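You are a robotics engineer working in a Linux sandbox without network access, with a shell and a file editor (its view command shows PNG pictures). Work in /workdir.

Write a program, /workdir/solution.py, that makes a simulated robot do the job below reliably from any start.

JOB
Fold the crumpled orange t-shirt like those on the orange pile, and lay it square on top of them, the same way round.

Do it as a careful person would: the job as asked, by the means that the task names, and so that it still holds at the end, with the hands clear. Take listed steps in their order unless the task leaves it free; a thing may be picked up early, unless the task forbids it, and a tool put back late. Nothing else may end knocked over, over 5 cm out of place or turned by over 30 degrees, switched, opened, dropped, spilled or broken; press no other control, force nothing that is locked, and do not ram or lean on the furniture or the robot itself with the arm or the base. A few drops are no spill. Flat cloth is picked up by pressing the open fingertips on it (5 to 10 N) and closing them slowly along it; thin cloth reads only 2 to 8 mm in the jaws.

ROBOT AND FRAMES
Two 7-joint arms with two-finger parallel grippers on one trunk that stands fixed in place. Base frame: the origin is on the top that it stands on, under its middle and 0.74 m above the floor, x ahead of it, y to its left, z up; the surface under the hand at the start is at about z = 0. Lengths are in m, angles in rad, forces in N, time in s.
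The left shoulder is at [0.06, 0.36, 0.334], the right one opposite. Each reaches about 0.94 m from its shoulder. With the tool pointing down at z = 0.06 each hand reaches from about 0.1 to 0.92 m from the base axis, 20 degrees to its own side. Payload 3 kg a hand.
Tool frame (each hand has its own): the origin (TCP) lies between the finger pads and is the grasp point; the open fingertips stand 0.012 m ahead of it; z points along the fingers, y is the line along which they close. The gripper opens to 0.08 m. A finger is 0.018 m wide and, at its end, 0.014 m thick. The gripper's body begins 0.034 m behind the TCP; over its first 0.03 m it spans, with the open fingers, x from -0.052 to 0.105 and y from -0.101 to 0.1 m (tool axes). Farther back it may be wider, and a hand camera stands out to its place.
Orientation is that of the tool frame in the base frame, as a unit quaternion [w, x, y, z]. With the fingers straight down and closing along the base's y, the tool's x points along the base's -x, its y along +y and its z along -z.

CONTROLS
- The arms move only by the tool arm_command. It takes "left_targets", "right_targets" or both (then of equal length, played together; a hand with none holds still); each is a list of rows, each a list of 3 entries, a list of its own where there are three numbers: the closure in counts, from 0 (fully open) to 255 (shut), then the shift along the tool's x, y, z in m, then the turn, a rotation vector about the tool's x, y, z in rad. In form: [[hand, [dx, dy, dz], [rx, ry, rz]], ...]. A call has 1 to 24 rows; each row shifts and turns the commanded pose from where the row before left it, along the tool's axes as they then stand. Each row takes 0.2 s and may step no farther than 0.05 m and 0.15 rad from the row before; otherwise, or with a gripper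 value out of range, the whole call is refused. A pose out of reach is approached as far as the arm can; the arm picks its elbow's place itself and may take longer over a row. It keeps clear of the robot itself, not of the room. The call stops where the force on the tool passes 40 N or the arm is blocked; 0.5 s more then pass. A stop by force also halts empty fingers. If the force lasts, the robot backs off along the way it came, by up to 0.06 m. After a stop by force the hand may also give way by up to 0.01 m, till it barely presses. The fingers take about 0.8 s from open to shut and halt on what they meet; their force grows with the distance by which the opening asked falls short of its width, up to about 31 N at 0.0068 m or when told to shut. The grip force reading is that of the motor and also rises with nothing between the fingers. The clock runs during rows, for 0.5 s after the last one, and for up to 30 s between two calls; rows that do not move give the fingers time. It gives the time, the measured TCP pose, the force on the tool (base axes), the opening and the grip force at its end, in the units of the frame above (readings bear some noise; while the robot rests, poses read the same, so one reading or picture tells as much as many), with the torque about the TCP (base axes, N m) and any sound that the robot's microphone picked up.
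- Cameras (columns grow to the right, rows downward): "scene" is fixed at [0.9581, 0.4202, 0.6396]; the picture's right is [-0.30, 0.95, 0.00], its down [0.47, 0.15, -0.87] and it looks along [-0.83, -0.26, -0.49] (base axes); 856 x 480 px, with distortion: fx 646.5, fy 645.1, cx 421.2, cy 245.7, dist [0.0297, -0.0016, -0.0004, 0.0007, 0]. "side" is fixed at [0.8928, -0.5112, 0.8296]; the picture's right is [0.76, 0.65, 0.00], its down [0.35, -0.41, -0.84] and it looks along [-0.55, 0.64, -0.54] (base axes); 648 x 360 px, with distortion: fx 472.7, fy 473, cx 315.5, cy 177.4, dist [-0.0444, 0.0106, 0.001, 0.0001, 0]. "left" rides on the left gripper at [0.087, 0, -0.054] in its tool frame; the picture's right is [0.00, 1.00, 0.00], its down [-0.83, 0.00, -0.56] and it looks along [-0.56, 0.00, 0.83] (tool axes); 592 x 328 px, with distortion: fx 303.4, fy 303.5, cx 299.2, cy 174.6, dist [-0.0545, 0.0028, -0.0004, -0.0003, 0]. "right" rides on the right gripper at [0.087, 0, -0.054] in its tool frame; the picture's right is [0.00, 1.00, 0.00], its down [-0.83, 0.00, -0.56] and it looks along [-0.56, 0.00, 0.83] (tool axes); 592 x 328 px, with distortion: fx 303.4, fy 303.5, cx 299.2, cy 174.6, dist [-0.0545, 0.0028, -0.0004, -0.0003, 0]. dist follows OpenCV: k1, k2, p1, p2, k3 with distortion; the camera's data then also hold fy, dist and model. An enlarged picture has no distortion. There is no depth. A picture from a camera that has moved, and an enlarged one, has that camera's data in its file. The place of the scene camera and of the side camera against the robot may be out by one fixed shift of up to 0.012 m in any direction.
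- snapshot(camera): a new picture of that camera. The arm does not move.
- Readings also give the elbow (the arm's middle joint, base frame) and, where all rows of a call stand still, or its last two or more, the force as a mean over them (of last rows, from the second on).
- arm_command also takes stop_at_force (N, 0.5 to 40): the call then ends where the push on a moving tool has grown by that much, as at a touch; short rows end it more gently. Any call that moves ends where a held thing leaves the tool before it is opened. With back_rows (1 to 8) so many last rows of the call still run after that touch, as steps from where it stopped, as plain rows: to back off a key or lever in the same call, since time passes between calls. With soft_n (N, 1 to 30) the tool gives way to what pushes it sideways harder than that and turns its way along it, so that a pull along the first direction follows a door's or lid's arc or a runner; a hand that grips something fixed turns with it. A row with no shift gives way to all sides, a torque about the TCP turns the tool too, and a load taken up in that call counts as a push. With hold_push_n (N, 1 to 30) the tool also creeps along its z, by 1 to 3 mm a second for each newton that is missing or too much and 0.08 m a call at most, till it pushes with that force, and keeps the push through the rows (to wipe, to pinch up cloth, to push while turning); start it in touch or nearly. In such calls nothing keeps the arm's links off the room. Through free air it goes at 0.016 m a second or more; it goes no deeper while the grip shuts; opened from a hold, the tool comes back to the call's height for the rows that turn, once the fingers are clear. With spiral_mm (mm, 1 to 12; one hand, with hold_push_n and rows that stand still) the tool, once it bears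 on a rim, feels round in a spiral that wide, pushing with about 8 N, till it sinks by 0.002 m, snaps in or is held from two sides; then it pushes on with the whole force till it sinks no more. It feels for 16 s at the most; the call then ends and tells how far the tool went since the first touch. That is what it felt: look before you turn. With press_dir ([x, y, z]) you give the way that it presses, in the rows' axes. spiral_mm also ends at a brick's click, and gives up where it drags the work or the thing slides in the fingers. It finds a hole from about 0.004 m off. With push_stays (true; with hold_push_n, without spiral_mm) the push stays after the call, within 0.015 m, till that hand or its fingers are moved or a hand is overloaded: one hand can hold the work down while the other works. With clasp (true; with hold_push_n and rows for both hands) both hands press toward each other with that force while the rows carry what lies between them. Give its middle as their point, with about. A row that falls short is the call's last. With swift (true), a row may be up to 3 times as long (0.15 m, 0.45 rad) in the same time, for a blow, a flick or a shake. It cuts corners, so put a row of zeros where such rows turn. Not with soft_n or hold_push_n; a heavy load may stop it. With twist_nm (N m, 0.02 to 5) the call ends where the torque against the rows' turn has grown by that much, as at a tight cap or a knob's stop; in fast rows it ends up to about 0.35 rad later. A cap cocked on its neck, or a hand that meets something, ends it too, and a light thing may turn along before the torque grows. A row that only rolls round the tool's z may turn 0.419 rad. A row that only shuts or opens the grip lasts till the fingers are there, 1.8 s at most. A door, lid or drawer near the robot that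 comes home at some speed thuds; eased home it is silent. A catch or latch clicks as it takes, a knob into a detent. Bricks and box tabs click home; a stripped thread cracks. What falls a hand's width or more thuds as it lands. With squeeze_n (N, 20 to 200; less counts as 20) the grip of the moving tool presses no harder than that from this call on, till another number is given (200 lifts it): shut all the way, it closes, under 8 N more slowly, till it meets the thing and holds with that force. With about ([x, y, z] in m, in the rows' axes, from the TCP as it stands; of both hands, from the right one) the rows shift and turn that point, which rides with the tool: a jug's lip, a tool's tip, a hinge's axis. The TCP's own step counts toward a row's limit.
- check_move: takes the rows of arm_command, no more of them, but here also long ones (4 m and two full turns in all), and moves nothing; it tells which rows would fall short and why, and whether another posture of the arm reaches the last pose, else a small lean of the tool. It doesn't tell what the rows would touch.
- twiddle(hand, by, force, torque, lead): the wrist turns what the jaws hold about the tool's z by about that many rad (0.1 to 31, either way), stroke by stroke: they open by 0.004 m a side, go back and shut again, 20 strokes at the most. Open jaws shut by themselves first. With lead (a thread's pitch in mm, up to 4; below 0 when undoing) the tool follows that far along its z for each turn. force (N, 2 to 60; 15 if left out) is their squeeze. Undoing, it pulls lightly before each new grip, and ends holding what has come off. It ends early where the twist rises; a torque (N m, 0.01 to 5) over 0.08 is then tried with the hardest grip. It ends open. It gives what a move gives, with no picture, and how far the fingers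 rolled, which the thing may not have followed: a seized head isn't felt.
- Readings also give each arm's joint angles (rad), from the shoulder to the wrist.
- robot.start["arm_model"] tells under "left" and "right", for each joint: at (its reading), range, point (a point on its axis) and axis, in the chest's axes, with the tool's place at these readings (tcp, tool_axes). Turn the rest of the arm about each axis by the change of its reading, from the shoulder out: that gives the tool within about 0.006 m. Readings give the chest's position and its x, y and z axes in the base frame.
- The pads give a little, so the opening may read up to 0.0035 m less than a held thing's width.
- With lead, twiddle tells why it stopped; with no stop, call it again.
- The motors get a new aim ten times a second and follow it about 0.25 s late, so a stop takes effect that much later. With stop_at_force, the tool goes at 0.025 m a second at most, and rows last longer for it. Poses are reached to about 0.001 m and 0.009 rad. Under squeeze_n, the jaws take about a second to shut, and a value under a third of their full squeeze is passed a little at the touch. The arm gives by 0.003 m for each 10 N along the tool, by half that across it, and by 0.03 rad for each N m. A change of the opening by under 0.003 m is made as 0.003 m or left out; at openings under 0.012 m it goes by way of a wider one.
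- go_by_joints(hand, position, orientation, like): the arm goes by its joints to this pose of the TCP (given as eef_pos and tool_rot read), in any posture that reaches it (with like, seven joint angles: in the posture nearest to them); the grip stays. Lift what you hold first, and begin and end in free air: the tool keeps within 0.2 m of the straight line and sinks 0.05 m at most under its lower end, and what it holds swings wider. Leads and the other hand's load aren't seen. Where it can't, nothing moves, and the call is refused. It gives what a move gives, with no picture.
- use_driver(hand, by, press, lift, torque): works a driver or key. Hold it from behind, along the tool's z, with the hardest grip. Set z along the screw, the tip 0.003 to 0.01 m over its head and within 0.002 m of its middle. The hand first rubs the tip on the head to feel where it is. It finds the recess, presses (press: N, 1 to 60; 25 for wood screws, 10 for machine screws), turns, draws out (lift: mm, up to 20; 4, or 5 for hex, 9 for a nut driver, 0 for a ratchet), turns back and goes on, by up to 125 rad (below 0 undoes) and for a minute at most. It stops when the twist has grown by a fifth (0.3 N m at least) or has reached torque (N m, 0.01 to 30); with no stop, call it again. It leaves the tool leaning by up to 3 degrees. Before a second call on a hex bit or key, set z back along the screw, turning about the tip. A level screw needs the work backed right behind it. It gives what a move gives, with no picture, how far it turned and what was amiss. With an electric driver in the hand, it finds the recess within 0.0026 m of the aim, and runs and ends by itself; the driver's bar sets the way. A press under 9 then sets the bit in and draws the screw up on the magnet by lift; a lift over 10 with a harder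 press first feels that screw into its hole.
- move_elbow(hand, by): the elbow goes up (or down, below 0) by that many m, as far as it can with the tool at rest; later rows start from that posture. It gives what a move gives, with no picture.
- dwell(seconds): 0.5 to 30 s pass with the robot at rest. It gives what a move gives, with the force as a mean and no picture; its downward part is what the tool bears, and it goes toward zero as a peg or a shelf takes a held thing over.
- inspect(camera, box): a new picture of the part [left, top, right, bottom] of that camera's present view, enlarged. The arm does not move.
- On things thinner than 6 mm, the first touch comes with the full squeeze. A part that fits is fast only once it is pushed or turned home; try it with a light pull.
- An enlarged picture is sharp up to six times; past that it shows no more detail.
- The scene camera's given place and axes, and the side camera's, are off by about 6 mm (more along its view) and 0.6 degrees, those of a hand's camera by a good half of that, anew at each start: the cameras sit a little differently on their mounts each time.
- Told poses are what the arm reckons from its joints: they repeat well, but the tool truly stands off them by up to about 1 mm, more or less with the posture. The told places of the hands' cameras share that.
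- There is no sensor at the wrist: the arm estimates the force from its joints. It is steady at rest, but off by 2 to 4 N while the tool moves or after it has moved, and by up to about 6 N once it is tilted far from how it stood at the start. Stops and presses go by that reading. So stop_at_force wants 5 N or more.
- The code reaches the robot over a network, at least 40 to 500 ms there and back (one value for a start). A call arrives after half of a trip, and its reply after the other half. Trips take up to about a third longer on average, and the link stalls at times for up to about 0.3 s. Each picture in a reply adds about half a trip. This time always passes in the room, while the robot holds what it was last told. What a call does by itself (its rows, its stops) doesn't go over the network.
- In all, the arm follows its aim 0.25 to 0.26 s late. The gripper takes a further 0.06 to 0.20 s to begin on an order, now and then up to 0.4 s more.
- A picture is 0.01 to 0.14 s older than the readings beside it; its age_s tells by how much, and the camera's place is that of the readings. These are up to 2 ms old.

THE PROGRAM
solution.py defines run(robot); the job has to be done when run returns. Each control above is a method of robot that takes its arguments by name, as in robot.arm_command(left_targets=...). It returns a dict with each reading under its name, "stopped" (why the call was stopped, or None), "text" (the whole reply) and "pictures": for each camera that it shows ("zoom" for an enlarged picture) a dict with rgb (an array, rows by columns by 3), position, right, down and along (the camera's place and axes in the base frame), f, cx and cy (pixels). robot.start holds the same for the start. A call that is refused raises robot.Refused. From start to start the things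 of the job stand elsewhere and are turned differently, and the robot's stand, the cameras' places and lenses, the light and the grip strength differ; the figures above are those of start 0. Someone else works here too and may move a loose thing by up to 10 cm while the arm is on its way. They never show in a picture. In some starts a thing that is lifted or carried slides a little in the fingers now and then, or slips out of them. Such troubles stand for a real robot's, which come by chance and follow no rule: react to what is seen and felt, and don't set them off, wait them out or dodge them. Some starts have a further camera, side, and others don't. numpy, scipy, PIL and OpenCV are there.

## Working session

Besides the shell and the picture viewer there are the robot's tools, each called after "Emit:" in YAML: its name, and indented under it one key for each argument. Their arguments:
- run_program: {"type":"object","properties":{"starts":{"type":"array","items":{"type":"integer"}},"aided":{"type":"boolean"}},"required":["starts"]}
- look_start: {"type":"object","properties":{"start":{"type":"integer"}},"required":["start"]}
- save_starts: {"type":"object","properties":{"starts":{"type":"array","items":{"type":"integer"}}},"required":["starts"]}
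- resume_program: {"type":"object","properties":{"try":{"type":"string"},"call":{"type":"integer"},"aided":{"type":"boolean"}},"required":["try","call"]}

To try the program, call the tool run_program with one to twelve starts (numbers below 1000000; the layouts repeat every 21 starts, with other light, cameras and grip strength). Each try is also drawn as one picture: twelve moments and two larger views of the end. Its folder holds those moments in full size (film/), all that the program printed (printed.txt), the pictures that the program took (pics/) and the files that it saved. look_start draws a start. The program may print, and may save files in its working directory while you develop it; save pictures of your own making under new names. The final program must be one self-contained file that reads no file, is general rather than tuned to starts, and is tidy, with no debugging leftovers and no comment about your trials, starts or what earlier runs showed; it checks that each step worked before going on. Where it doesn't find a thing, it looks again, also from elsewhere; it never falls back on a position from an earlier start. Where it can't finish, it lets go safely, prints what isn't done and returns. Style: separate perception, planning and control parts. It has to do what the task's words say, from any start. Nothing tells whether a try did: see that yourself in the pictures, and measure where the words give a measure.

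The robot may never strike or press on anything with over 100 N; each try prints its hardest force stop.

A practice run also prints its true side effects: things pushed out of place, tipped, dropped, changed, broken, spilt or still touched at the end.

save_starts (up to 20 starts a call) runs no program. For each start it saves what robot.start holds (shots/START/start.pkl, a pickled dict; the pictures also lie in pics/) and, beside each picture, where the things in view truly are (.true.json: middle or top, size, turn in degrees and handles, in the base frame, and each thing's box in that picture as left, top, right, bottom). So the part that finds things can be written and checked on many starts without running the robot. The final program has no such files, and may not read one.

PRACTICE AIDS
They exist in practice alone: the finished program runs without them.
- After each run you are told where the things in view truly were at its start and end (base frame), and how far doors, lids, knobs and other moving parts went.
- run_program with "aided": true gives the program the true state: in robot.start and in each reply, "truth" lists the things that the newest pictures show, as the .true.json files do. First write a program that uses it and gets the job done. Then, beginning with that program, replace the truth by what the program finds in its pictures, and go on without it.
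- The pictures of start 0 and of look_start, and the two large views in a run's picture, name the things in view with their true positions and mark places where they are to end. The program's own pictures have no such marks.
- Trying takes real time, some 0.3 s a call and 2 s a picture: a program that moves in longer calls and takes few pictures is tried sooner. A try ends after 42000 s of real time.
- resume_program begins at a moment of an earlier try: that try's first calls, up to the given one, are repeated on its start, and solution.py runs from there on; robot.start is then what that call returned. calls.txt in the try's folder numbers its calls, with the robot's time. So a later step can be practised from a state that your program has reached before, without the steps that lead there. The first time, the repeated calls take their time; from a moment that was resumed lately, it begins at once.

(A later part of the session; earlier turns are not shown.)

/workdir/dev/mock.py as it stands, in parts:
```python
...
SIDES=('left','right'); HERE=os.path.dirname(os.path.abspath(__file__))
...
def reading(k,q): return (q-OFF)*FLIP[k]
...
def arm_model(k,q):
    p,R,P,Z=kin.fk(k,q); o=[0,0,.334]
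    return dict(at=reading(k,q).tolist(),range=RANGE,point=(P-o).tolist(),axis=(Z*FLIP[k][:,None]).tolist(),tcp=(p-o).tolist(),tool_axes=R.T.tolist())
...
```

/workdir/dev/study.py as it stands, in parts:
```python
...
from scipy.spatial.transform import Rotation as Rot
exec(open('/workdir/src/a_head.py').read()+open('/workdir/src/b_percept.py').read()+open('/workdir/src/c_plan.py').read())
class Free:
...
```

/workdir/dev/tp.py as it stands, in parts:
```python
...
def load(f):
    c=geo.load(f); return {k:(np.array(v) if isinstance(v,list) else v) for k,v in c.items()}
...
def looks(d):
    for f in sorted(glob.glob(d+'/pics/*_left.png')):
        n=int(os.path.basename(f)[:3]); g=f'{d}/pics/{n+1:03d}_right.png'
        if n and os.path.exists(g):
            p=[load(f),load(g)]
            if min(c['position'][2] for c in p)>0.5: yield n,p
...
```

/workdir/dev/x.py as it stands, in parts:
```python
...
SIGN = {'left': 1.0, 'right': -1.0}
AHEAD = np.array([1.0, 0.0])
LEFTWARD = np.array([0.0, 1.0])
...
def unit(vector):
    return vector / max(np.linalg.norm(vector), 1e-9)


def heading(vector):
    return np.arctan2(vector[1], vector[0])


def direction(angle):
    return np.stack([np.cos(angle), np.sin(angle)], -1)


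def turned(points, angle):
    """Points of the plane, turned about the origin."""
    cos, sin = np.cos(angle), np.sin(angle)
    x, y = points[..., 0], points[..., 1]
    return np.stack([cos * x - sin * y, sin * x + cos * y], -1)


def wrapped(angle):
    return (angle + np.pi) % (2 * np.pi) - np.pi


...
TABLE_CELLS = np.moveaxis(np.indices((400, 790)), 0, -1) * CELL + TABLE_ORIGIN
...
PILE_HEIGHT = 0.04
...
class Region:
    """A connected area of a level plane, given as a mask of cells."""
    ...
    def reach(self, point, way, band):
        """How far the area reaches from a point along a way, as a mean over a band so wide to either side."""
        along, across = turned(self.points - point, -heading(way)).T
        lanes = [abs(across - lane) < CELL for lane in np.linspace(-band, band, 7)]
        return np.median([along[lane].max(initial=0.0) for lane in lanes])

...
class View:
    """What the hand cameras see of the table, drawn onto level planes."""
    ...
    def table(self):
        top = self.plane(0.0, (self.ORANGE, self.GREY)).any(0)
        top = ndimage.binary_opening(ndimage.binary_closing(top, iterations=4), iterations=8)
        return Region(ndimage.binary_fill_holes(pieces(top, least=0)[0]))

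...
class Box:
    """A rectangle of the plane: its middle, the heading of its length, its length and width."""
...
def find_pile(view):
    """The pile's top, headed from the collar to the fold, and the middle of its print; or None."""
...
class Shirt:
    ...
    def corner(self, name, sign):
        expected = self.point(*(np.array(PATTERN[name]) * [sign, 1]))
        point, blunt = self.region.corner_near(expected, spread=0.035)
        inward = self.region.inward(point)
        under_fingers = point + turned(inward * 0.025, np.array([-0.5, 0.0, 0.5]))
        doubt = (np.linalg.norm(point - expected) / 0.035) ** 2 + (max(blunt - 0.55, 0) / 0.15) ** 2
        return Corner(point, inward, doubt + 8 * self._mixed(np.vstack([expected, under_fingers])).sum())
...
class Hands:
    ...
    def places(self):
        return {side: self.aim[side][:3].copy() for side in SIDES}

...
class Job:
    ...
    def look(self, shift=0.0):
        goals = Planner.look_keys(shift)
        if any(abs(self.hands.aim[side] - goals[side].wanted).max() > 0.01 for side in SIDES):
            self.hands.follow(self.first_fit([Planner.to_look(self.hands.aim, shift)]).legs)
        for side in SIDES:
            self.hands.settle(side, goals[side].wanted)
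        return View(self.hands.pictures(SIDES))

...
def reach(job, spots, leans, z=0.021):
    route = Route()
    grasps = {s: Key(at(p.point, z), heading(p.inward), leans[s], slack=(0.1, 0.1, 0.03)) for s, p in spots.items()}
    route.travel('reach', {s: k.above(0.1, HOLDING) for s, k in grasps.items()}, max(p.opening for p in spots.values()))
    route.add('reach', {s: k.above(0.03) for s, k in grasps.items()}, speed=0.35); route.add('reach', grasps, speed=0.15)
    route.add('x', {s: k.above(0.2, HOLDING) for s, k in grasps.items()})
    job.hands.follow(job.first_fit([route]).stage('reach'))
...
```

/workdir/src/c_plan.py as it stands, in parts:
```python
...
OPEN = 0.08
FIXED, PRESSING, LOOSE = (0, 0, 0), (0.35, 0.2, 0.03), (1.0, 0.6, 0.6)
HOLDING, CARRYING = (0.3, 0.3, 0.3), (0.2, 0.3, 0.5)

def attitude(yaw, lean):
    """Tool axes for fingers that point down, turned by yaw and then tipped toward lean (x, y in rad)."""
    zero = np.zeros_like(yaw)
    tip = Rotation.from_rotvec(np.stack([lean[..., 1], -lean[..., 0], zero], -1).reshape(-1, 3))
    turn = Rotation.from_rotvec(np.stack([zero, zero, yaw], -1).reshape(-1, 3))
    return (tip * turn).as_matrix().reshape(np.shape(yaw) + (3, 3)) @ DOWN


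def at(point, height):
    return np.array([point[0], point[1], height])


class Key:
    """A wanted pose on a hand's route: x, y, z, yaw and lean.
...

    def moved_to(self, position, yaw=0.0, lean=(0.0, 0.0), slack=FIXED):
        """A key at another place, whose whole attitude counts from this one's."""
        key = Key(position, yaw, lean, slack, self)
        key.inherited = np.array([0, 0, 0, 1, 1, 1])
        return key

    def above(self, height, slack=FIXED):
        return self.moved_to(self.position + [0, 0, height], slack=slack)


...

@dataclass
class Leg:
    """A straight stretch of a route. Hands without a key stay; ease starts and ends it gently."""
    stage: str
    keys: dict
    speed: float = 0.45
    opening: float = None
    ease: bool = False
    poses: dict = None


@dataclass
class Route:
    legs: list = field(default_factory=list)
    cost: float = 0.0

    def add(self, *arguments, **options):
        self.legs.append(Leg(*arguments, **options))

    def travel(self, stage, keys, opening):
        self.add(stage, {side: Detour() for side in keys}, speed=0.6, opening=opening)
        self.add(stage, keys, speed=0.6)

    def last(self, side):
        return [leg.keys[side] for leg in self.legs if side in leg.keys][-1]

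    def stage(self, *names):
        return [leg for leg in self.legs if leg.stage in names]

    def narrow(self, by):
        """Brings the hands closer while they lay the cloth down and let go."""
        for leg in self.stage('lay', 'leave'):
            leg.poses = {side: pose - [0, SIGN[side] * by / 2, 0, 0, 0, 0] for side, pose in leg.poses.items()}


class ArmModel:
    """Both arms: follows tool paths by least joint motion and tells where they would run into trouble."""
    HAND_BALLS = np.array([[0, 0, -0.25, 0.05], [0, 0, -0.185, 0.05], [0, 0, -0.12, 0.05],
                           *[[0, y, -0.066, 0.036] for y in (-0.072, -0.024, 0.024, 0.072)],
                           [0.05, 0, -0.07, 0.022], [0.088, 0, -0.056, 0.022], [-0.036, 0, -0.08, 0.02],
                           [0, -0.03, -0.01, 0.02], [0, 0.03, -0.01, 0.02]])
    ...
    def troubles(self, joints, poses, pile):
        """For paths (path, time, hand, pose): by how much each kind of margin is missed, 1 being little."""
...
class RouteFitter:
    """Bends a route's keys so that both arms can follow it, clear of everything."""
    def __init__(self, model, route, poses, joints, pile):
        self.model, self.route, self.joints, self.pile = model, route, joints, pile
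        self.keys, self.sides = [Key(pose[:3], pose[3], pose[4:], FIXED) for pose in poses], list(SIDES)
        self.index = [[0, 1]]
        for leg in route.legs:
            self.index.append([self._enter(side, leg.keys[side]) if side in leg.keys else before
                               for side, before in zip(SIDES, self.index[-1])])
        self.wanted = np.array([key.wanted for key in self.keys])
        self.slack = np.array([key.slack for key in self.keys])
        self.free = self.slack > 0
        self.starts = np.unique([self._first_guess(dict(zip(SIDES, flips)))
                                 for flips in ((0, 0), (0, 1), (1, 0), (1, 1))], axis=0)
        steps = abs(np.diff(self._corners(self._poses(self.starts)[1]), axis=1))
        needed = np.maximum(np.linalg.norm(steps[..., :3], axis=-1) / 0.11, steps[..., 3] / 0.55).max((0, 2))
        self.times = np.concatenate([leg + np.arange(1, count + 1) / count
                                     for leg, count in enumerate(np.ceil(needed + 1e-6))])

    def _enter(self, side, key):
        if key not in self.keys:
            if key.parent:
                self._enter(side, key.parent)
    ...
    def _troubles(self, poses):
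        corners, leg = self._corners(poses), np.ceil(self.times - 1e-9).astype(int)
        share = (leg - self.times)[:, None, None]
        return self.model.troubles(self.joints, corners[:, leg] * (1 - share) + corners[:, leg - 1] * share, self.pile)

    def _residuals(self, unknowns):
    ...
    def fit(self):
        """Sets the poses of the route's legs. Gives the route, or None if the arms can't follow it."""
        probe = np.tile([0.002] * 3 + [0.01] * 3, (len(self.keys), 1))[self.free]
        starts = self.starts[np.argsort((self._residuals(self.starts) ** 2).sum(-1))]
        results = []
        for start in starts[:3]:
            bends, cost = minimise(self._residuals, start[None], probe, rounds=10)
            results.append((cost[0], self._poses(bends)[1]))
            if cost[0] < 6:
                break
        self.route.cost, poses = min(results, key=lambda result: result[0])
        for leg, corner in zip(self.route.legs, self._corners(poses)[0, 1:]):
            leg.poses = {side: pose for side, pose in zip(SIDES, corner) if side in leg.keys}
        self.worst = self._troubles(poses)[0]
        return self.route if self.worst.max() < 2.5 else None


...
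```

View /workdir/pics/o.png

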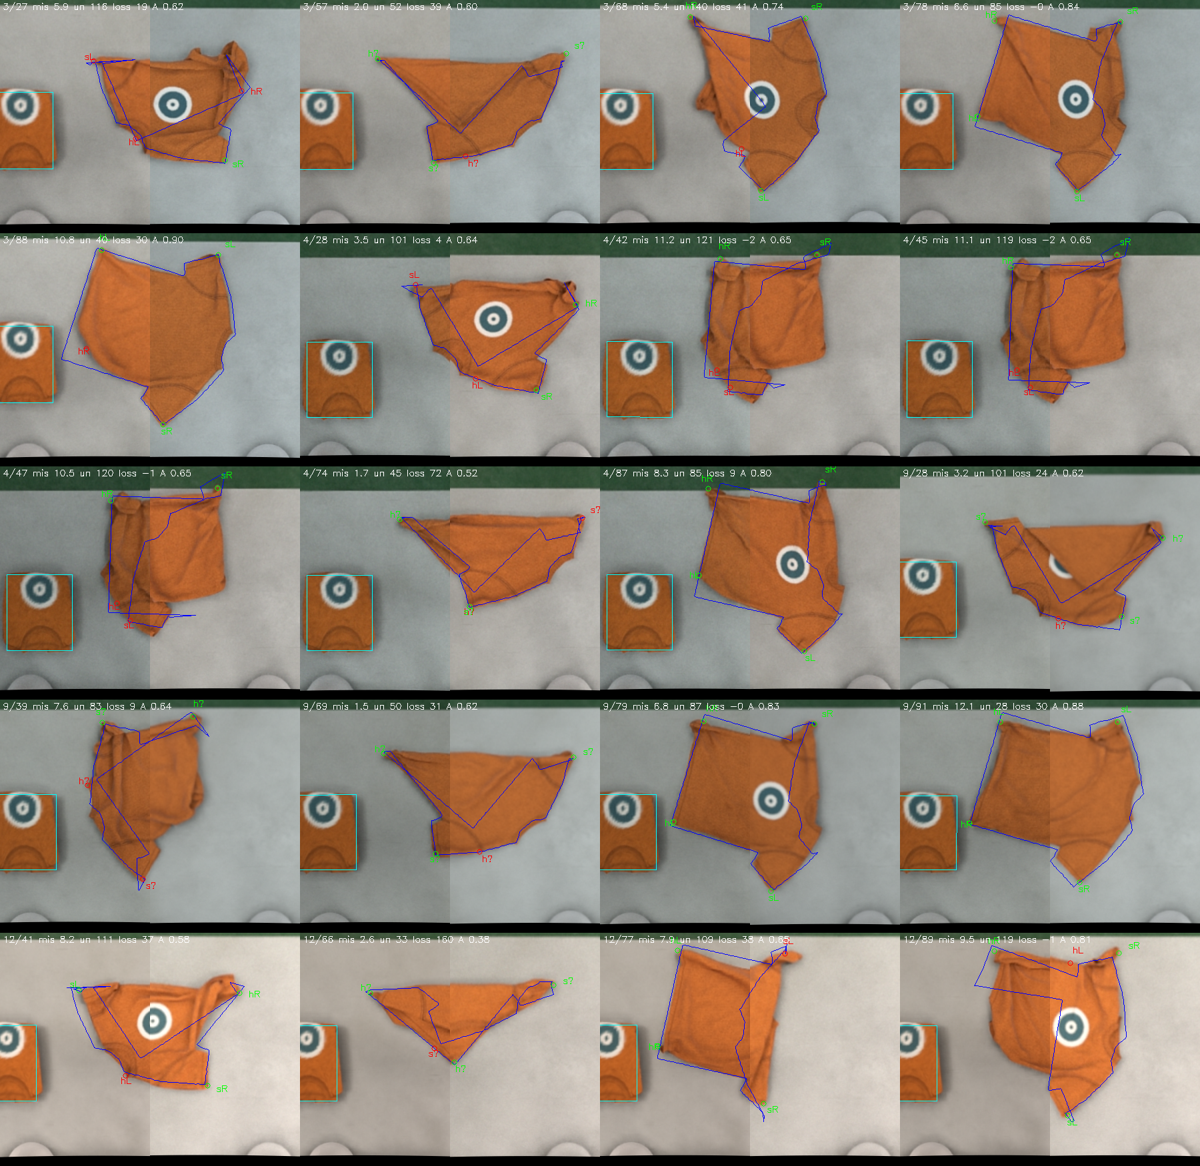

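```bash
cd /workdir; ls shots | tr '\n' ' '; python3 - <<'EOF'
import sys; sys.path.insert(0,'/workdir/dev')
from tp import *
import json
print(json.load(open(glob.glob('shots/3/pics/*scene*.true.json')[0])))
for d in sorted(glob.glob('runs/00[5679]_start*')):
    s=d.split('start')[1]; T=None
    for f in glob.glob(f'shots/{s}/pics/*.true.json'):
        j=json.load(open(f)); j=j if isinstance(j,list) else j.get('things',[])
        for t in j:
            if t['name']=='folded orange t-shirt': T=t
    if not T: continue
    for n,p in list(looks(d))[:1]:
        r=find_pile(View(p))
        c=np.array(T.get('middle',T.get('top'))[:2])
        print(d[5:],c,T.get('turn'),[x['position'].round(2).tolist() for x in p][0], r and ((r[0].centre-c).round(3),round(np.degrees(r[0].angle),1),r[0].size.round(3),(r[1]-c).round(3)))
EOF
```

```text
0 1 10 11 12 13 14 15 16 17 18 19 2 20 21 22 23 3 4 5 6 7 8 9 {'time_s': 0.0, 'things': [{'name': 'orange t-shirt', 'centre': [0.347, -0.057, 0.032], 'corners': [[0.279, 0.038, 0.014], [0.313, -0.186, 0.006], [0.436, -0.108, 0.002], [0.418, 0.021, 0.033]], 'top_z': 0.086, 'own_corners': [[0.316, -0.003, 0.002], [0.343, -0.074, 0.001], [0.307, -0.162, 0.007], [0.273, -0.073, 0.013]], 'lies_open': 0.19, 'neck': [0.303, -0.171, 0.004], 'box': [312, 299, 481, 417]}, {'name': 'folded orange t-shirt', 'centre': [0.369, 0.378, 0.031], 'size': [0.215, 0.244, 0.021], 'yaw': 91.0, 'tilt': 0, 'foot_top_z': [0.021, 0.041], 'box': [599, 262, 785, 377]}]}Traceback (most recent call last):
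  File "<stdin>", line 14, in <module>
TypeError: 'NoneType' object is not subscriptable
```

```bash
cd /workdir; cat > dev/pilecheck.py <<'EOF'
import sys; sys.path.insert(0,'/workdir/dev')
from tp import *
import json
for d in sorted(glob.glob('runs/00[5679]_start*')):
    s=d.split('start')[1]; T=None
    for f in glob.glob(f'shots/{s}/pics/*.true.json'):
        for t in json.load(open(f))['things']:
            if t['name']=='folded orange t-shirt': T=t
    if not T: continue
    for n,p in list(looks(d))[:1]:
        r=find_pile(View(p))
        c=np.array(T['centre'][:2])
        print(d[5:],c,T['yaw'],T['size'][:2],p[0]['position'].round(2), r and ((r[0].centre-c).round(3),round(np.degrees(r[0].angle),1),r[0].size.round(3),(r[1]-c).round(3)))
EOF
python3 dev/pilecheck.py | sed 's/array//g; s/np.float64//g'
```

```text
005_start0 [0.321 0.536] 89.0 [0.215, 0.244] [0.38 0.4  0.61] (([ 0.001, -0.005]), (2.2), ([0.234, 0.196]), ([ 0.066, -0.013]))
005_start14 [0.371 0.486] 89.0 [0.215, 0.244] [0.38 0.4  0.61] (([-0.001, -0.01 ]), (-0.0), ([0.228, 0.204]), ([ 0.065, -0.013]))
005_start16 [0.371 0.386] 89.0 [0.215, 0.244] [0.38 0.4  0.61] (([-0.001, -0.003]), (1.3), ([0.226, 0.204]), ([ 0.065, -0.009]))
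005_start18 [0.371 0.386] 89.0 [0.215, 0.244] [0.38 0.4  0.61] (([ 0.004, -0.01 ]), (0.0), ([0.226, 0.204]), ([ 0.071, -0.015]))
005_start2 [0.371 0.586] 89.0 [0.215, 0.244] [0.38 0.4  0.61] (([-0.   , -0.009]), (1.3), ([0.228, 0.194]), ([ 0.065, -0.016]))
005_start9 [0.371 0.386] 89.0 [0.215, 0.244] [0.38 0.4  0.61] (([-0.007, -0.005]), (0.0), ([0.228, 0.206]), ([ 0.06 , -0.012]))
007_start1 [0.371 0.486] 89.0 [0.215, 0.244] [0.3  0.2  0.72] (([-0.007, -0.008]), (0.0), ([0.224, 0.196]), ([ 0.061, -0.015]))
007_start11 [0.321 0.336] 89.0 [0.215, 0.244] [0.3  0.2  0.72] (([-0.001, -0.016]), (-0.0), ([0.228, 0.196]), ([ 0.066, -0.02 ]))
007_start12 [0.371 0.436] 89.0 [0.215, 0.244] [0.3  0.2  0.72] (([-0.003, -0.004]), (-0.0), ([0.224, 0.188]), ([ 0.067, -0.002]))
007_start3 [0.369 0.378] 91.0 [0.215, 0.244] [0.3  0.2  0.72] (([-0.003,  0.011]), (0.0), ([0.228, 0.198]), ([0.066, 0.005]))
007_start9 [0.371 0.386] 89.0 [0.215, 0.244] [0.3  0.2  0.72] (([-0.009, -0.006]), (-0.0), ([0.224, 0.2  ]), ([ 0.058, -0.012]))
009_start0 [0.321 0.536] 89.0 [0.215, 0.244] [0.3  0.2  0.72] (([-0.004, -0.007]), (0.0), ([0.226, 0.194]), ([ 0.063, -0.014]))
009_start1 [0.371 0.486] 89.0 [0.215, 0.244] [0.3  0.2  0.72] (([-0.007, -0.009]), (-0.0), ([0.224, 0.198]), ([ 0.062, -0.014]))
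009_start11 [0.321 0.336] 89.0 [0.215, 0.244] [0.3  0.2  0.72] (([ 0.   , -0.013]), (2.0), ([0.228, 0.196]), ([ 0.066, -0.02 ]))
009_start12 [0.371 0.436] 89.0 [0.215, 0.244] [0.3  0.2  0.72] (([-0.002, -0.004]), (0.0), ([0.226, 0.188]), ([ 0.067, -0.001]))
009_start3 [0.369 0.378] 91.0 [0.215, 0.244] [0.3  0.2  0.72] (([-0.003,  0.011]), (0.0), ([0.228, 0.198]), ([0.066, 0.005]))
```

```bash
cd /workdir; sed -n 1,75p dev/mock.py | cut -c1-260; grep -n "def verdict" -A14 dev/mock.py | cut -c1-260
```

```text
"""Rough local stand-in for the robot: kinematic arms, XPBD cloth, simple renderer."""
import numpy as np, cv2, os, pickle, time, json
from scipy.spatial.transform import Rotation as Rot
from cloth import *; import kin, geo
SIDES=('left','right'); HERE=os.path.dirname(os.path.abspath(__file__))
CAM_P=np.array([0.087,0,-0.054]); CAM_R=np.array([[0,1,0],[-0.8266,0,-0.5628],[-0.5628,0,0.8266]])
CORN=np.array([[x,y,-.034] for x in(-.025,.025) for y in(-.1,0,.1)]+[[.105,0,-.04]])
PILES=[(.32,.53),(.37,.48),(.37,.58),(.37,.38),(.32,.38),(.32,.48),(.37,.38),(.37,.48),(.37,.48),(.37,.38),(.32,.38),(.32,.33),(.37,.43),(.37,.58),(.37,.48),(.37,.38),(.37,.38),(.37,.38),(.37,.38),(.37,.38),(.27,.53)]
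def boxmesh(c,R,H,n=2):
    V=[];T=[];g=np.linspace(-1,1,n+1)
    for ax in range(3):
        for sg in(-1,1):
            o=len(V)
            for a in g:
                for b in g: V.append(np.roll([sg,a,b],ax))
            for i in range(n):
                for j in range(n): k=o+i*(n+1)+j; T+=[[k,k+1,k+n+1],[k+1,k+n+2,k+n+1]]
    return c+(np.array(V)*H)@R.T,np.array(T)
def capmesh(a,b,r):
    d=b-a; L=np.linalg.norm(d); z=d/max(L,1e-9); x=np.cross(z,[0.3,0.5,0.8]); x/=np.linalg.norm(x); y=np.cross(z,x)
    prof=[(-r,0),(-.7*r,.7*r),(0,r),(L/3,r),(2*L/3,r),(L,r),(L+.7*r,.7*r),(L+r,0)]; an=np.arange(10)*np.pi/5
    V=np.concatenate([a+z*h+q*(np.outer(np.cos(an),x)+np.outer(np.sin(an),y)) for h,q in prof])
    return V,np.array([t for i in range(7) for j in range(10) for t in([i*10+j,i*10+(j+1)%10,i*10+10+j],[i*10+(j+1)%10,i*10+10+(j+1)%10,i*10+10+j])])
def heap(seed,c):
    f=f'{HERE}/heaps/{seed}_{c.n}.npy'
    if os.path.exists(f): return np.load(f)
    rs=np.random.RandomState(seed); B=f32([box([0,0,-0.02],np.eye(3),[2,2,0.02],0.0015,0.6)]); k=rs.randint(c.n); p0=c.x[k,:3].copy()
    c.w[k]=0; ph=rs.rand(4)*6.3
    for i in range(520):
        t=i/100; z=min(t*0.45,0.7) if t<2.4 else max(0.06,0.7-(t-2.4)*0.3); a=np.clip(t-2,0,1)*0.05
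        c.tgt[k,:3]=[p0[0]+a*np.sin(3*t+ph[0]),p0[1]+a*np.sin(2.3*t+ph[1]),z+0.003]
        if i==460: c.w[k]=1
        c.step(B)
    x=c.x.copy(); x[:,:2]-=x[:,:2].mean(0); os.makedirs(HERE+'/heaps',exist_ok=True); np.save(f,x); return x
FLIP={'right':np.array([1,1,1,-1,1,-1,1.]),'left':np.array([-1,1,-1,-1,-1,-1,-1.])}; OFF=np.array([0,0,0,0,0,np.pi,np.pi/4])
def reading(k,q): return (q-OFF)*FLIP[k]
RANGE=[[-2.86234,2.86234],[-1.72788,1.72788],[-2.86234,2.86234],[0.10472,3.03687],[-2.86234,2.86234],[-0.57596,3.12414],[-3.64774,2.07694]]
def arm_model(k,q):
    p,R,P,Z=kin.fk(k,q); o=[0,0,.334]
    return dict(at=reading(k,q).tolist(),range=RANGE,point=(P-o).tolist(),axis=(Z*FLIP[k][:,None]).tolist(),tcp=(p-o).tolist(),tool_axes=R.T.tolist())
def track(k,q,p,R):
    p0,R0,_,_=kin.fk(k,q); w=kin.logR(R0.T@R); n=int(max(np.linalg.norm(p-p0)/.02,np.linalg.norm(w)/.08))+1
    for i in range(1,n+1):
        g,G=p0+(p-p0)*i/n,R0@Rot.from_rotvec(w*i/n).as_matrix()
        for _ in range(3):
            a,A,P,Z=kin.fk(k,q); e=np.r_[g-a,kin.logR(G@A.T)]; J=np.vstack([np.cross(Z,a-P).T,Z.T]); q=np.clip(q+J.T@np.linalg.solve(J@J.T+1e-4*np.eye(6),e),kin.LO+(k=='left')*np.eye(7)[6]*np.pi/2,np.minimum(kin.HI,[9,9,9,-.47,9,9,9])+(k=='left')*np.eye(7)[6]*
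    a,A,_,_=kin.fk(k,q); return q,np.linalg.norm(a-p),np.linalg.norm(kin.logR(R@A.T))
class Robot:
    class Refused(Exception): pass
    def __init__(s,seed,out=None,flat=None,trouble=False,**kw):
        rs=s.rs=np.random.RandomState(seed+1000); s.out=out; s.trouble=trouble; s.frames=[]; s.warn=[]; s.calls=0; s.npic=0
        px,py=PILES[seed%21]; s.pile=np.array([px,py]); s.pile_yaw=np.radians(1); s.table=(px-0.43,px+0.37,py-1.06,py+0.14)
        kw.setdefault('bendk',np.exp(rs.uniform(np.log(.012),np.log(.033)))); c=s.c=Cloth(**kw); a=rs.rand()*6.28; ctr=[px+rs.uniform(-.07,.03),py-rs.uniform(.35,.44),0]
        if flat is None: x=heap(seed%40,c)[:,:3]
        else: ctr=[flat[0],flat[1],0]; a=flat[2]; x=(s.c.rest-[0,0.245,0])*([1,1,.0015] if flat[3] else [-1,1,-.0015])+[0,0,.003]
        c.x[:,:3]=Rot.from_euler('z',a).apply(x)+ctr; c.v[:]=0
        s.t=0; s.ticks=0; s.trip=rs.uniform(.04,.5); s.strength=rs.uniform(15,34); s.cast=rs.uniform(.8,1.1)*rs.uniform(.94,1.06,3); s.H={}
        for k,y in zip(SIDES,(py-0.12,py-0.6)):
            p=np.array([rs.uniform(.45,.6),y,rs.uniform(.27,.37)]); R=np.diag([-1.,1,-1])
            s.H[k]=dict(cp=p.copy(),cR=R.copy(),p=p.copy(),R=R.copy(),m=p.copy(),mR=R.copy(),q=kin.ik(k,p,R)[0],w=0.08,cw=0.08,held=None,F=np.zeros(3),bias=rs.randn(3),
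                        ep=rs.randn(3)*0.002,eR=Rot.from_rotvec(rs.randn(3)*0.0035).as_matrix(),ap=p.copy(),aR=R.copy())
        s.tex=s.texture(); s.start=s.reply(); s.start['pictures']={}; s.start.update({'arm_model':{k:arm_model(k,s.H[k]['q']) for k in SIDES},'chest position':[0,0,.334],'chest axes':np.eye(3).tolist()}); s.cpu=time.process_time()
    def texture(s):
        D=s.c.D; u,v=np.meshgrid(np.arange(-400,400)/1000,np.arange(0,600)/1000); tex=[]
        n=cv2.GaussianBlur(np.random.RandomState(0).randn(*u.shape),(0,0),1.5)*0.15+1
        for sd in(1,-1):
            im=np.ones(u.shape+(3,))*[186,94,38]*n[...,None]; dep=D['front'] if sd>0 else D['back']
            e=np.hypot(u/(D['neck'][0]+.015),(v-D['neck'][1])/(dep+.015)); im[(e<1)&(e>.9)]*=.8; im[np.abs(v-.016)<.002]*=.85
            if sd>0:
                r=np.hypot(u,v-D['print_y']); im[r<.058]=(205,205,190); im[r<.043]=(50,88,90); im[r<.019]=(205,205,190); im[r<.007]=(50,88,90)
            tex.append(im)
        return f32(tex)
    def render(s,cam,W,Ht):
        c=s.c; ms=[(c.x[:,:3],c.T,None)]
        for k,h in s.H.items():
216:    def verdict(s):
217-        c=s.c; P=(c.x[:,:2]-s.pile)@Rot.from_euler('z',s.pile_yaw).as_matrix()[:2,:2]; lo,hi=P.min(0),P.max(0); edge=np.r_[lo+[.122,.1075],hi-[.122,.1075]]
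218-        neck=(P[c.marks['neck+']]+P[c.marks['neck-']])/2; k=np.argmin(np.linalg.norm(c.rest-[0,c.D['print_y']+.08,1],axis=1)); top=c.x[np.linalg.norm(P-P[k],axis=1)<.012,2].max()-c.x[k,2]
219-        if c.layers==1: top=max(0,top-.003)+(c.N[k,2]<.5)
220-        return dict(ok=bool(np.abs(edge).max()<.025 and np.abs(hi-lo-[.244,.215]).max()<.025 and top<.003 and abs(neck[1])<.025 and neck[0]<-.08),edges=(edge*1000).round().astype(int).tolist(),neck=(neck*1000).round().astype(int).tolist(),top=round(float(t
221-    def film(s,name='film',cols=7,first=0,most=35):
222-        F=s.frames[first:]; F=[F[int(i)] for i in np.linspace(0,len(F)-1,min(most,len(F)))]; F+=[F[0]*0]*(-len(F)%cols)
223-        cv2.imwrite(f'{s.out}/{name}.png',np.vstack([np.hstack(F[i:i+cols]) for i in range(0,len(F),cols)])[:,:,::-1])
```

```bash
cd /workdir; cp -r src dev/src_old; python3 - <<'EOF'
s=open('src/c_plan.py').read()
head=s[:s.index('@dataclass\nclass Spot:')]
head=head.replace('''    def moved_to(self, position, yaw=0.0, lean=(0.0, 0.0), slack=FIXED):
        """A key at another place, whose whole attitude counts from this one's."""
        key = Key(position, yaw, lean, slack, self)
''','''    def moved_to(self, position, yaw=0.0, lean=(0.0, 0.0), slack=FIXED, play=0.0):
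        """A key at another place, whose whole attitude counts from this one's."""
        key = Key(position, yaw, lean, slack, self, play)
''')
head=head.replace('''        for leg in self.stage('lay', 'leave'):
            leg.poses = {side: pose - [0, SIGN[side] * by / 2, 0, 0, 0, 0] for side, pose in leg.poses.items()}
''','''        for leg in self.stage('lay', 'leave'):
            step = unit(leg.poses['left'] - leg.poses['right'])
            step = np.pad(unit(step[:2]) * by / 2, (0, 4))
            leg.poses = {side: pose - SIGN[side] * step for side, pose in leg.poses.items()}
''').replace('''            step = unit(leg.poses['left'] - leg.poses['right'])
            step = np.pad(unit(step[:2]) * by / 2, (0, 4))
''','''            step = np.pad(unit((leg.poses['left'] - leg.poses['right'])[:2]) * by / 2, (0, 4))
''')
head=head.replace('''HOLDING, CARRYING = (0.3, 0.3, 0.3), (0.2, 0.3, 0.5)''','''HOLDING, CARRYING = (0.3, 0.3, 0.3), (0.3, 0.5, 0.6)''')
head=head.replace('''        self.times = np.concatenate([leg + np.arange(1, count + 1) / count
                                     for leg, count in enumerate(np.ceil(needed + 1e-6))])
''','''        self.times = np.concatenate([leg + np.arange(1, count + 1) / count
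                                     for leg, count in enumerate(np.ceil(needed + 1e-6))])
        # Hands that start inside a margin may take the first legs to leave it.
        inside = model.troubles(joints, np.array(poses)[None, None], pile)[0]
        self.allowance = inside * np.clip(2 - self.times, 0, 1)[:, None]
''')
head=head.replace('''        return self.model.troubles(self.joints, corners[:, leg] * (1 - share) + corners[:, leg - 1] * share, self.pile)
''','''        paths = corners[:, leg] * (1 - share) + corners[:, leg - 1] * share
        return np.maximum(self.model.troubles(self.joints, paths, self.pile) - self.allowance, 0)
''')
head=head.replace('''        self.worst = self._troubles(poses)[0]
        return self.route if self.worst.max() < 2.5 else None
''','''        return self.route if self._troubles(poses).max() < 2.5 else None
''')
tail='''@dataclass
class Spot:
    """Where to pinch: the jaws close across the way inward, from that opening, on cloth that high."""
    point: np.ndarray
    inward: np.ndarray
    height: float = 0.0
    opening: float = 0.05
    lean: tuple = (0.0, 0.0)

    @classmethod
    def at_corner(cls, point, inward, opening=0.05):
        return cls(point + (opening / 2 - 0.003) * inward, inward, opening=opening)


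@dataclass
class Hold:
    """A way to hang the shirt between the hands, with its measures."""
    span: float             # the hands' distance, with the cloth taut
    depth: float            # how far the cloth hangs below them
    breadth: float          # how far it reaches to either side of their middle


BY_DIAGONAL = Hold(0.55, 0.30, 0.30)
BY_SLEEVES = Hold(0.47, 0.353, 0.27)
BY_HEM = Hold(0.312, 0.455, 0.25)


@dataclass
class Course:
    """The hands' middle lays the cloth down from start to end; the left hand goes on its left (1) or right (-1)."""
    start: np.ndarray
    end: np.ndarray
    handed: int = 1

    @property
    def way(self):
        return unit(self.end - self.start)


class Planner:
    """Draws up the routes of the job's moves, in a work area beside the pile."""
    HANG_HEIGHT = 0.62
    TRAIL_HEIGHT = 0.27
    TRAIL_LINE = 0.42
    RELEASE_HEIGHT = 0.02

    def __init__(self, pile, table):
        self.pile = pile
        self.left_edge = pile.centre[1] - 0.125
        inside = np.array([self.TRAIL_LINE, self.left_edge - 0.28])
        self.far_edge = inside[0] + table.reach(inside, AHEAD, 0.3)
        self.right_edge = inside[1] - table.reach(inside, -LEFTWARD, 0.12)
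        self.middle = np.array([self.TRAIL_LINE, min(0.0, inside[1])])

    # ---- looking

    @staticmethod
    def look_keys(shift=0.0):
        return {side: Key((0.363, SIGN[side] * 0.2 + shift, 0.64), 0.0, (-0.35, 0.0), FIXED) for side in SIDES}

    def pile_keys(self):
        """The left hand's camera looks straight down on the pile."""
        return {'left': Key(at(self.pile.centre + 0.06 * AHEAD, 0.5), 0.0, (-0.6, 0.0), FIXED),
                'right': self.look_keys()['right']}

    @staticmethod
    def aside_key(side):
        """Out of the other hand's way, looking at the work area."""
        return Key((0.42, SIGN[side] * 0.38, 0.58), 0.0, (-0.3, -SIGN[side] * 0.4), (0.1, 0.1, 0.1), play=0.02)

    @classmethod
    def to_look(cls, poses, goals):
        route = Route()
        low = {side: Key(pose[:3], pose[3], pose[4:], FIXED) for side, pose in poses.items() if pose[2] < 0.15}
        if low:
            cls._let_go(route, low)
        route.travel('return', goals, OPEN)
        return route

    # ---- taking and letting go

    @staticmethod
    def _reach(route, spots):
        """Down to the spots from above. Gives the grasps."""
        grasps = {side: Key(at(spot.point, spot.height + 0.021), heading(spot.inward), spot.lean, PRESSING)
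                  for side, spot in spots.items()}
        route.travel('reach', {side: key.above(0.1, HOLDING) for side, key in grasps.items()},
                     max(spot.opening for spot in spots.values()))
        route.add('reach', {side: key.above(0.03) for side, key in grasps.items()}, speed=0.35)
        route.add('reach', grasps, speed=0.15)
        return grasps

    @staticmethod
    def _let_go(route, ends):
        route.add('leave', ends, opening=0.035)
        route.add('leave', {side: key.above(0.04) for side, key in ends.items()}, speed=0.2)
        route.add('leave', {side: key.above(0.13, LOOSE) for side, key in ends.items()})

    @classmethod
    def _finish(cls, route):
        """The hands let go, rise clear of the cloth and go back to look."""
        cls._let_go(route, route.legs[-1].keys)
        route.travel('return', cls.look_keys(), OPEN)
        return route

    def put_down(self, poses, holding, share):
        """The hands lower what they hold, so far toward the work area's middle; a free hand gets out of the way."""
        route = Route()
        now = {side: Key(pose[:3], pose[3], pose[4:], FIXED) for side, pose in poses.items()}
        for side in set(SIDES) - set(holding):
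            route.add('lay', {side: now[side].above(0.08, LOOSE)})
            route.travel('lay', {side: self.aside_key(side)}, OPEN)
        shift = share * (self.middle - np.mean([poses[side][:2] for side in holding], axis=0))
        for height in (max(poses[side][2] for side in holding), 0.07):
            route.add('lay', {side: Key(at(poses[side][:2] + shift, height), grasp=now[side]) for side in holding},
                      speed=0.25)
        return route

    # ---- spreading

    def fetch(self, spot):
        """The left hand lifts the cloth off the pile and lays it on the work area."""
        route = Route()
        route.add('reach', {'right': self.aside_key('right')}, speed=0.6)
        grasp = self._reach(route, {'left': spot})['left']
        for stage, point, height in (('lift', (spot.point + [0.5, spot.point[1]]) / 2, 0.5),
                                     ('lay', self.middle + 0.2 * LEFTWARD, 0.42), ('lay', self.middle - 0.1 * LEFTWARD, 0.06)):
            route.add(stage, {'left': Key(at(point, height), grasp=grasp)}, speed=0.3)
        return self._finish(route)

    def trail(self, spot):
        """The right hand hangs the cloth up and drags it to the right, so that its lowest point trails."""
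        route = Route()
        route.add('reach', {'left': self.aside_key('left')}, speed=0.6)
        grasp = self._reach(route, {'right': spot})['right']
        start = np.array([self.TRAIL_LINE, min(0.12, self.left_edge - 0.15)])
        end = np.array([self.TRAIL_LINE, max(start[1] - 0.56, self.right_edge + 0.07)])
        turn = wrapped(2 * (np.pi / 2 - heading(spot.inward))) / 2
        route.add('lift', {'right': Key(at((2 * spot.point + start) / 3, 0.33), turn / 2, grasp=grasp)})
        route.add('lift', {'right': Key(at(start, self.HANG_HEIGHT), turn, grasp=grasp)}, speed=0.3, ease=True)
        for stage, point, height in (('lay', (start + end) / 2, self.TRAIL_HEIGHT + 0.04),
                                     ('lay', end, self.TRAIL_HEIGHT), ('leave', end, 0.06)):
            route.add(stage, {'right': Key(at(point, height), turn, grasp=grasp)}, speed=0.35)
        self._let_go(route, {'right': route.last('right')})
        return route

    def course_ahead(self, hold):
        y = min(0.0, self.left_edge - hold.breadth)
        end = min(0.31 + hold.depth, 0.69, self.far_edge - 0.035)
        return Course(np.array([end - hold.depth - 0.045, y]), np.array([end, y]))

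    def course_across(self, hold, sign, handed):
        """To the left (1) or to the right (-1)."""
        x, left = min(0.44, self.far_edge - hold.breadth), min(0.24, self.left_edge - 0.035)
        return Course(*np.array([[x, left - hold.depth - 0.05], [x, left]])[::sign], handed)

    def courses(self, hold, handed):
        """Where to lay the shirt down. By its hem, it falls face up if the wearer's left goes on the course's left."""
        if hold is not BY_HEM:
            return [self.course_ahead(hold)]
        if handed > 0:
            return [self.course_ahead(hold), self.course_across(hold, -1, 1), self.course_across(hold, 1, 1)]
        return [self.course_across(hold, 1, -1), self.course_across(hold, -1, -1)]

    def spread(self, spots, places, hold, course):
        """Both hands hang the cloth up by two points and lay it down, dragging it straight.

        A hand without a spot holds its point already. The route has the cloth taut from its laying on.
        """
        route = Route()
        grasps = self._reach(route, spots)
        points = {side: spots[side].point if side in spots else places[side][:2] for side in SIDES}
        between, line = (points['left'] + points['right']) / 2, points['left'] - points['right']
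        last_line = wrapped(heading(course.way) + (course.handed - 1) * np.pi / 2) + np.pi / 2
        swing = last_line - (np.pi / 2 + wrapped(heading(line) - np.pi / 2))

        def yaw(side, share):
            """Turned so far toward the yaw at which the pleat in the jaws points at the other hand."""
            if side not in spots:
                return last_line
            return share * (swing + wrapped(2 * (heading(line) - heading(spots[side].inward))) / 2)

        def keys(point, z, pitch=0.0, span=hold.span, share=1.0, toe=0.0, slack=HOLDING, play=0.0):
            half = direction(last_line - (1 - share) * swing) * span / 2
            return {side: Key(at(point + SIGN[side] * half, z), yaw(side, share) - SIGN[side] * course.handed * toe,
                              -course.way * pitch, slack, grasps.get(side), play) for side in SIDES}

        slack_span = min(np.linalg.norm(line), hold.span - 0.04)
        top = np.clip(course.start, [0.32, -0.2], [0.5, 0.1])
        first_height = max([0.55 * hold.depth] + [places[side][2] for side in SIDES if side not in spots])
        route.add('lift', keys(0.6 * between + 0.4 * top, first_height, span=slack_span, share=0.4,
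                               slack=LOOSE, play=0.015), speed=0.35)
        route.add('lift', keys(top, hold.depth + 0.07, span=slack_span, slack=LOOSE), speed=0.35)
        taut = keys(top, hold.depth + 0.07)
        route.add('stretch', {side: route.last(side).moved_to(taut[side].position) for side in SIDES}, speed=0.2)
        route.add('lay', keys(course.start, hold.depth + 0.03, slack=LOOSE), speed=0.2, ease=True)
        route.add('lay', keys(course.end - 0.06 * course.way, 0.07, pitch=0.3), speed=0.3)
        route.add('lay', keys(course.end, self.RELEASE_HEIGHT, pitch=0.25, toe=0.4), speed=0.15)
        return self._finish(route)

    # ---- folding

    def tuck(self, spots, outward):
        """Both hands lift the line of a fold till the side hangs free, and lay it back with the side underneath."""
        route = Route()
        grasps = self._reach(route, spots)
        middle = np.mean([spot.point for spot in spots.values()], axis=0)
        for stage, inward, height, lean, speed in (
                ('lift', 0.09, 0.11, 0.0, 0.25), ('lift', 0.17, 0.215, 0.0, 0.25), ('lay', 0.10, 0.10, 0.15, 0.2),
                ('lay', 0.045, 0.05, 0.3, 0.2), ('lay', 0.007, 0.022, 0.3, 0.15)):
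            route.add(stage, {side: grasps[side].moved_to(
                at(spot.point - outward * inward + 0.002 * unit(spot.point - middle), height),
                lean=-outward * lean, slack=HOLDING) for side, spot in spots.items()}, speed=speed)
        return self._finish(route)

    def onto_pile(self, spots, late, short):
        """Both hands lift the strip by its middle, so that it hangs double, and lay it on the pile from its collar end.

        Where the arms are crowded, the ends touch down so much too late. Where the right arm can't reach,
        the fold comes down so much too short, and the left hand draws it over.
        """
        route = Route()
        grasps = self._reach(route, spots)
        between, line = (spots['left'].point + spots['right'].point) / 2, spots['left'].point - spots['right'].point
        turn = wrapped(self.pile.angle + np.pi / 2 - heading(line))
        way, leftward = direction(self.pile.angle), direction(self.pile.angle + np.pi / 2)

        def keys(point, z, share=1.0, pitch=0.0):
            half = turned(line, share * turn) / 2 * 1.03
            return {side: Key(at(point + SIGN[side] * half, z), share * turn,
                              turned(np.array(spots[side].lean), share * turn) - way * pitch, CARRYING, grasps[side])
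                    for side in SIDES}

        start, end = self.pile.point(late - 0.135, -short / 2), self.pile.point(0.092, -short)
        before, clear = np.array([max(start[0] + 0.05, 0.32), start[1] - 0.03]), PILE_HEIGHT + 0.285
        route.add('lift', keys(between, 0.13, share=0.0), speed=0.15)
        route.add('lift', keys(between, clear, share=0.0), speed=0.2)
        route.add('lay', keys(before, clear, pitch=0.2), speed=0.17, ease=True)
        route.add('lay', keys(start, clear - 0.02, pitch=0.6), speed=0.09, ease=True)
        route.add('lay', keys(start, clear - 0.04, pitch=0.6), speed=0.1)
        route.add('lay', keys(end - way * 0.06, PILE_HEIGHT + 0.08, pitch=0.35), speed=0.2)
        ends = keys(end, PILE_HEIGHT + 0.035, pitch=0.3)
        route.add('lay', ends, speed=0.12)
        if short:
            self._let_go(route, {'right': ends.pop('right')})
            ends['left'] = ends['left'].moved_to(ends['left'].position + at(leftward * short, 0), slack=CARRYING)
            route.add('leave', ends, speed=0.08)
        self._let_go(route, ends)
        route.add('return', {'right': Key(at(self.middle + 0.1 * LEFTWARD, 0.4))})
        route.travel('return', self.pile_keys(), OPEN)
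        return route


def corner_pairs(shirt):
    """The corners by which to lay the shirt down, best first: those for both hands, the hold, and
    whether the wearer's left (1) or right (-1) is in the left hand.

    Laid by its hem it falls flat. Laid by its sleeves it shows both corners of its hem.
    """
    rated = []
    for name, hold, detour in (('hem', BY_HEM, 0), ('sleeve', BY_SLEEVES, 7)):
        corners = {sign: shirt.corner(name, sign) for sign in (1, -1)}
        doubt = corners[1].doubt + corners[-1].doubt
        for sign in (1, -1):
            line = corners[sign].point - corners[-sign].point
            swing = wrapped(np.pi / 2 - heading(line))
            if doubt < 10 + detour and abs(swing) < 2.1 and np.linalg.norm(line) > 0.15:
                handed = sign * shirt.left
                rated.append((doubt + detour + swing ** 2 - handed / 2,
                              {'left': corners[sign], 'right': corners[-sign]}, hold, handed))
    return [entry[1:] for entry in sorted(rated, key=lambda entry: entry[0])]


'''
open('src/c_plan.py','w').write(head+tail)
EOF
cat > dev/feas.py <<'EOF'
import sys,time; sys.path.insert(0,'/workdir/dev')
import mock,kin
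exec(''.join(open(f'/workdir/src/{f}.py').read() for f in('a_head','b_percept','c_plan')))
SI=mock.SIDES
def setup():
    q={}
    for k,key in Planner.look_keys().items():
        p=key.wanted; q[k]=kin.ik(k,p[:3],attitude(p[3],p[4:]))[0]
    start={'arm_model':{k:mock.arm_model(k,q[k]) for k in SI},'chest position':[0,0,.334],'chest axes':np.eye(3).tolist()}
    return ArmModel(start),np.array([mock.reading(k,q[k]) for k in SI]),[Planner.look_keys()[k].wanted for k in SI]
M,J,P0=setup()
def planner(px,py):
    pile=Box(np.array([px,py]),0.0,np.array([.235,.205]))
    c=TABLE_CELLS; return Planner(pile,Region((c[...,0]<px+.37)&(c[...,1]>py-1.05)&(c[...,1]<py+.14)))
_t=RouteFitter._troubles
def _tt(s,p):
    s.last=_t(s,p); return s.last
RouteFitter._troubles=_tt
def fit(route,pl,label='',show=False):
    t=time.time(); f=RouteFitter(M,route,P0,J,pl.pile); ok=f.fit(); tr=f.last[0]
    print(label,'ok  ' if ok else 'NONE','cost %.1f'%route.cost,tr.max(0).round(1).tolist(),'leg %.1f/%d'%(f.times[tr.max(1).argmax()],len(route.legs)),'cpu %.1f'%(time.time()-t),flush=True)
    if show:
        for l in route.legs: print('   ',l.stage,{k[0]:v.round(2).tolist() for k,v in l.poses.items()})
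    return ok
LAY=[(.37,.38),(.37,.48),(.37,.58),(.32,.38),(.32,.33),(.32,.48),(.32,.53),(.27,.53)]
EOF
cat > dev/f1.py <<'EOF'
exec(open('/workdir/dev/feas.py').read())
print(J.round(2))
for px,py in [(.37,.38),(.32,.33),(.32,.53),(.27,.53)]:
    pl=planner(px,py); c=pl.course_ahead(BY_SLEEVES); x=c.end[0]-.33; y=c.end[1]
    spots={s:Spot.at_corner(np.array([x,y+SIGN[s]*.17]),unit(np.array([1,-SIGN[s]]))) for s in SIDES}
    for h in(1,-1):
        for c in pl.courses(BY_HEM,h): fit(pl.spread(spots,None,BY_HEM,c),pl,f'{px} {py} h{h} {c.start.round(2)} {c.end.round(2)}')
EOF
OMP_NUM_THREADS=1 python3 dev/f1.py
```

```text
[[ 0.41 -0.3  -0.02  1.54  0.16  2.22  0.47]
 [ 0.41 -0.3  -0.02  1.54  0.16  2.22  0.47]]
0.37 0.38 h1 [0.19 0.  ] [0.69 0.  ] ok   cost 0.3 [0.0, 0.0, 0.0, 0.0, 0.0, 0.0, 0.0, 0.0] leg 0.2/15 cpu 1.4
0.37 0.38 h1 [0.44 0.22] [ 0.44 -0.29] NONE cost 96.7 [5.2, 2.1, 0.2, 0.0, 0.0, 0.1, 0.0, 0.0] leg 12.0/15 cpu 6.6
0.37 0.38 h1 [ 0.44 -0.29] [0.44 0.22] NONE cost 1218.2 [7.5, 22.5, 10.8, 0.0, 0.0, 0.0, 6.8, 0.0] leg 13.0/15 cpu 2.0
0.37 0.38 h-1 [ 0.44 -0.29] [0.44 0.22] NONE cost 1506.4 [5.2, 22.1, 6.3, 0.0, 0.0, 0.0, 1.1, 0.0] leg 7.0/15 cpu 4.5
0.37 0.38 h-1 [0.44 0.22] [ 0.44 -0.29] NONE cost 25.0 [1.7, 2.7, 0.1, 0.0, 0.0, 0.0, 0.0, 0.0] leg 7.0/15 cpu 7.8
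0.32 0.33 h1 [ 0.15 -0.04] [ 0.65 -0.04] ok   cost 0.5 [0.1, 0.0, 0.0, 0.0, 0.0, 0.0, 0.0, 0.1] leg 8.0/15 cpu 1.5
0.32 0.33 h1 [0.44 0.17] [ 0.44 -0.34] NONE cost 5011.5 [8.0, 35.0, 13.2, 0.0, 0.0, 10.2, 0.0, 3.3] leg 10.0/15 cpu 3.5
0.32 0.33 h1 [ 0.44 -0.34] [0.44 0.17] NONE cost 471.6 [5.7, 8.5, 4.9, 0.0, 0.0, 5.1, 1.3, 0.0] leg 7.5/15 cpu 4.8
0.32 0.33 h-1 [ 0.44 -0.34] [0.44 0.17] NONE cost 8988.1 [14.7, 28.3, 5.5, 0.0, 0.0, 52.3, 0.0, 0.0] leg 10.0/15 cpu 3.6
0.32 0.33 h-1 [0.44 0.17] [ 0.44 -0.34] NONE cost 30.8 [2.6, 2.7, 0.9, 0.0, 0.0, 0.0, 0.0, 0.1] leg 7.0/15 cpu 6.3
0.32 0.53 h1 [0.15 0.  ] [0.65 0.  ] ok   cost 0.0 [0.0, 0.0, 0.0, 0.0, 0.0, 0.0, 0.0, 0.0] leg 0.2/15 cpu 3.5
0.32 0.53 h1 [0.44 0.24] [ 0.44 -0.26] NONE cost 99.4 [4.5, 2.5, 1.9, 0.0, 0.0, 1.6, 0.0, 0.0] leg 10.0/15 cpu 6.1
0.32 0.53 h1 [ 0.44 -0.26] [0.44 0.24] NONE cost 1381.9 [11.3, 18.5, 13.3, 0.0, 0.0, 0.0, 0.0, 0.0] leg 13.0/15 cpu 4.1
0.32 0.53 h-1 [ 0.44 -0.26] [0.44 0.24] NONE cost 3011.7 [16.8, 16.5, 2.2, 0.0, 0.0, 5.0, 0.0, 0.0] leg 13.0/15 cpu 1.1
0.32 0.53 h-1 [0.44 0.24] [ 0.44 -0.26] NONE cost 25.4 [1.8, 2.7, 0.0, 0.0, 0.0, 0.0, 0.0, 0.0] leg 7.0/15 cpu 7.1
0.27 0.53 h1 [0.1 0. ] [0.6 0. ] ok   cost 1.0 [0.3, 0.0, 0.0, 0.0, 0.0, 0.0, 0.0, 0.0] leg 4.3/15 cpu 2.1
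0.27 0.53 h1 [0.39 0.24] [ 0.39 -0.26] NONE cost 910.7 [13.0, 16.4, 1.6, 0.6, 0.0, 0.7, 0.0, 0.0] leg 10.0/15 cpu 4.0
0.27 0.53 h1 [ 0.39 -0.26] [0.39 0.24] ok   cost 28.4 [1.2, 0.3, 0.8, 0.0, 0.0, 0.8, 0.0, 0.0] leg 9.0/15 cpu 8.2
0.27 0.53 h-1 [ 0.39 -0.26] [0.39 0.24] ok   cost 32.5 [2.2, 0.5, 0.0, 0.0, 0.0, 0.0, 0.0, 0.0] leg 8.0/15 cpu 8.1
0.27 0.53 h-1 [0.39 0.24] [ 0.39 -0.26] NONE cost 30.1 [3.5, 0.8, 0.0, 0.0, 0.0, 0.4, 0.0, 0.0] leg 8.0/15 cpu 7.0
```

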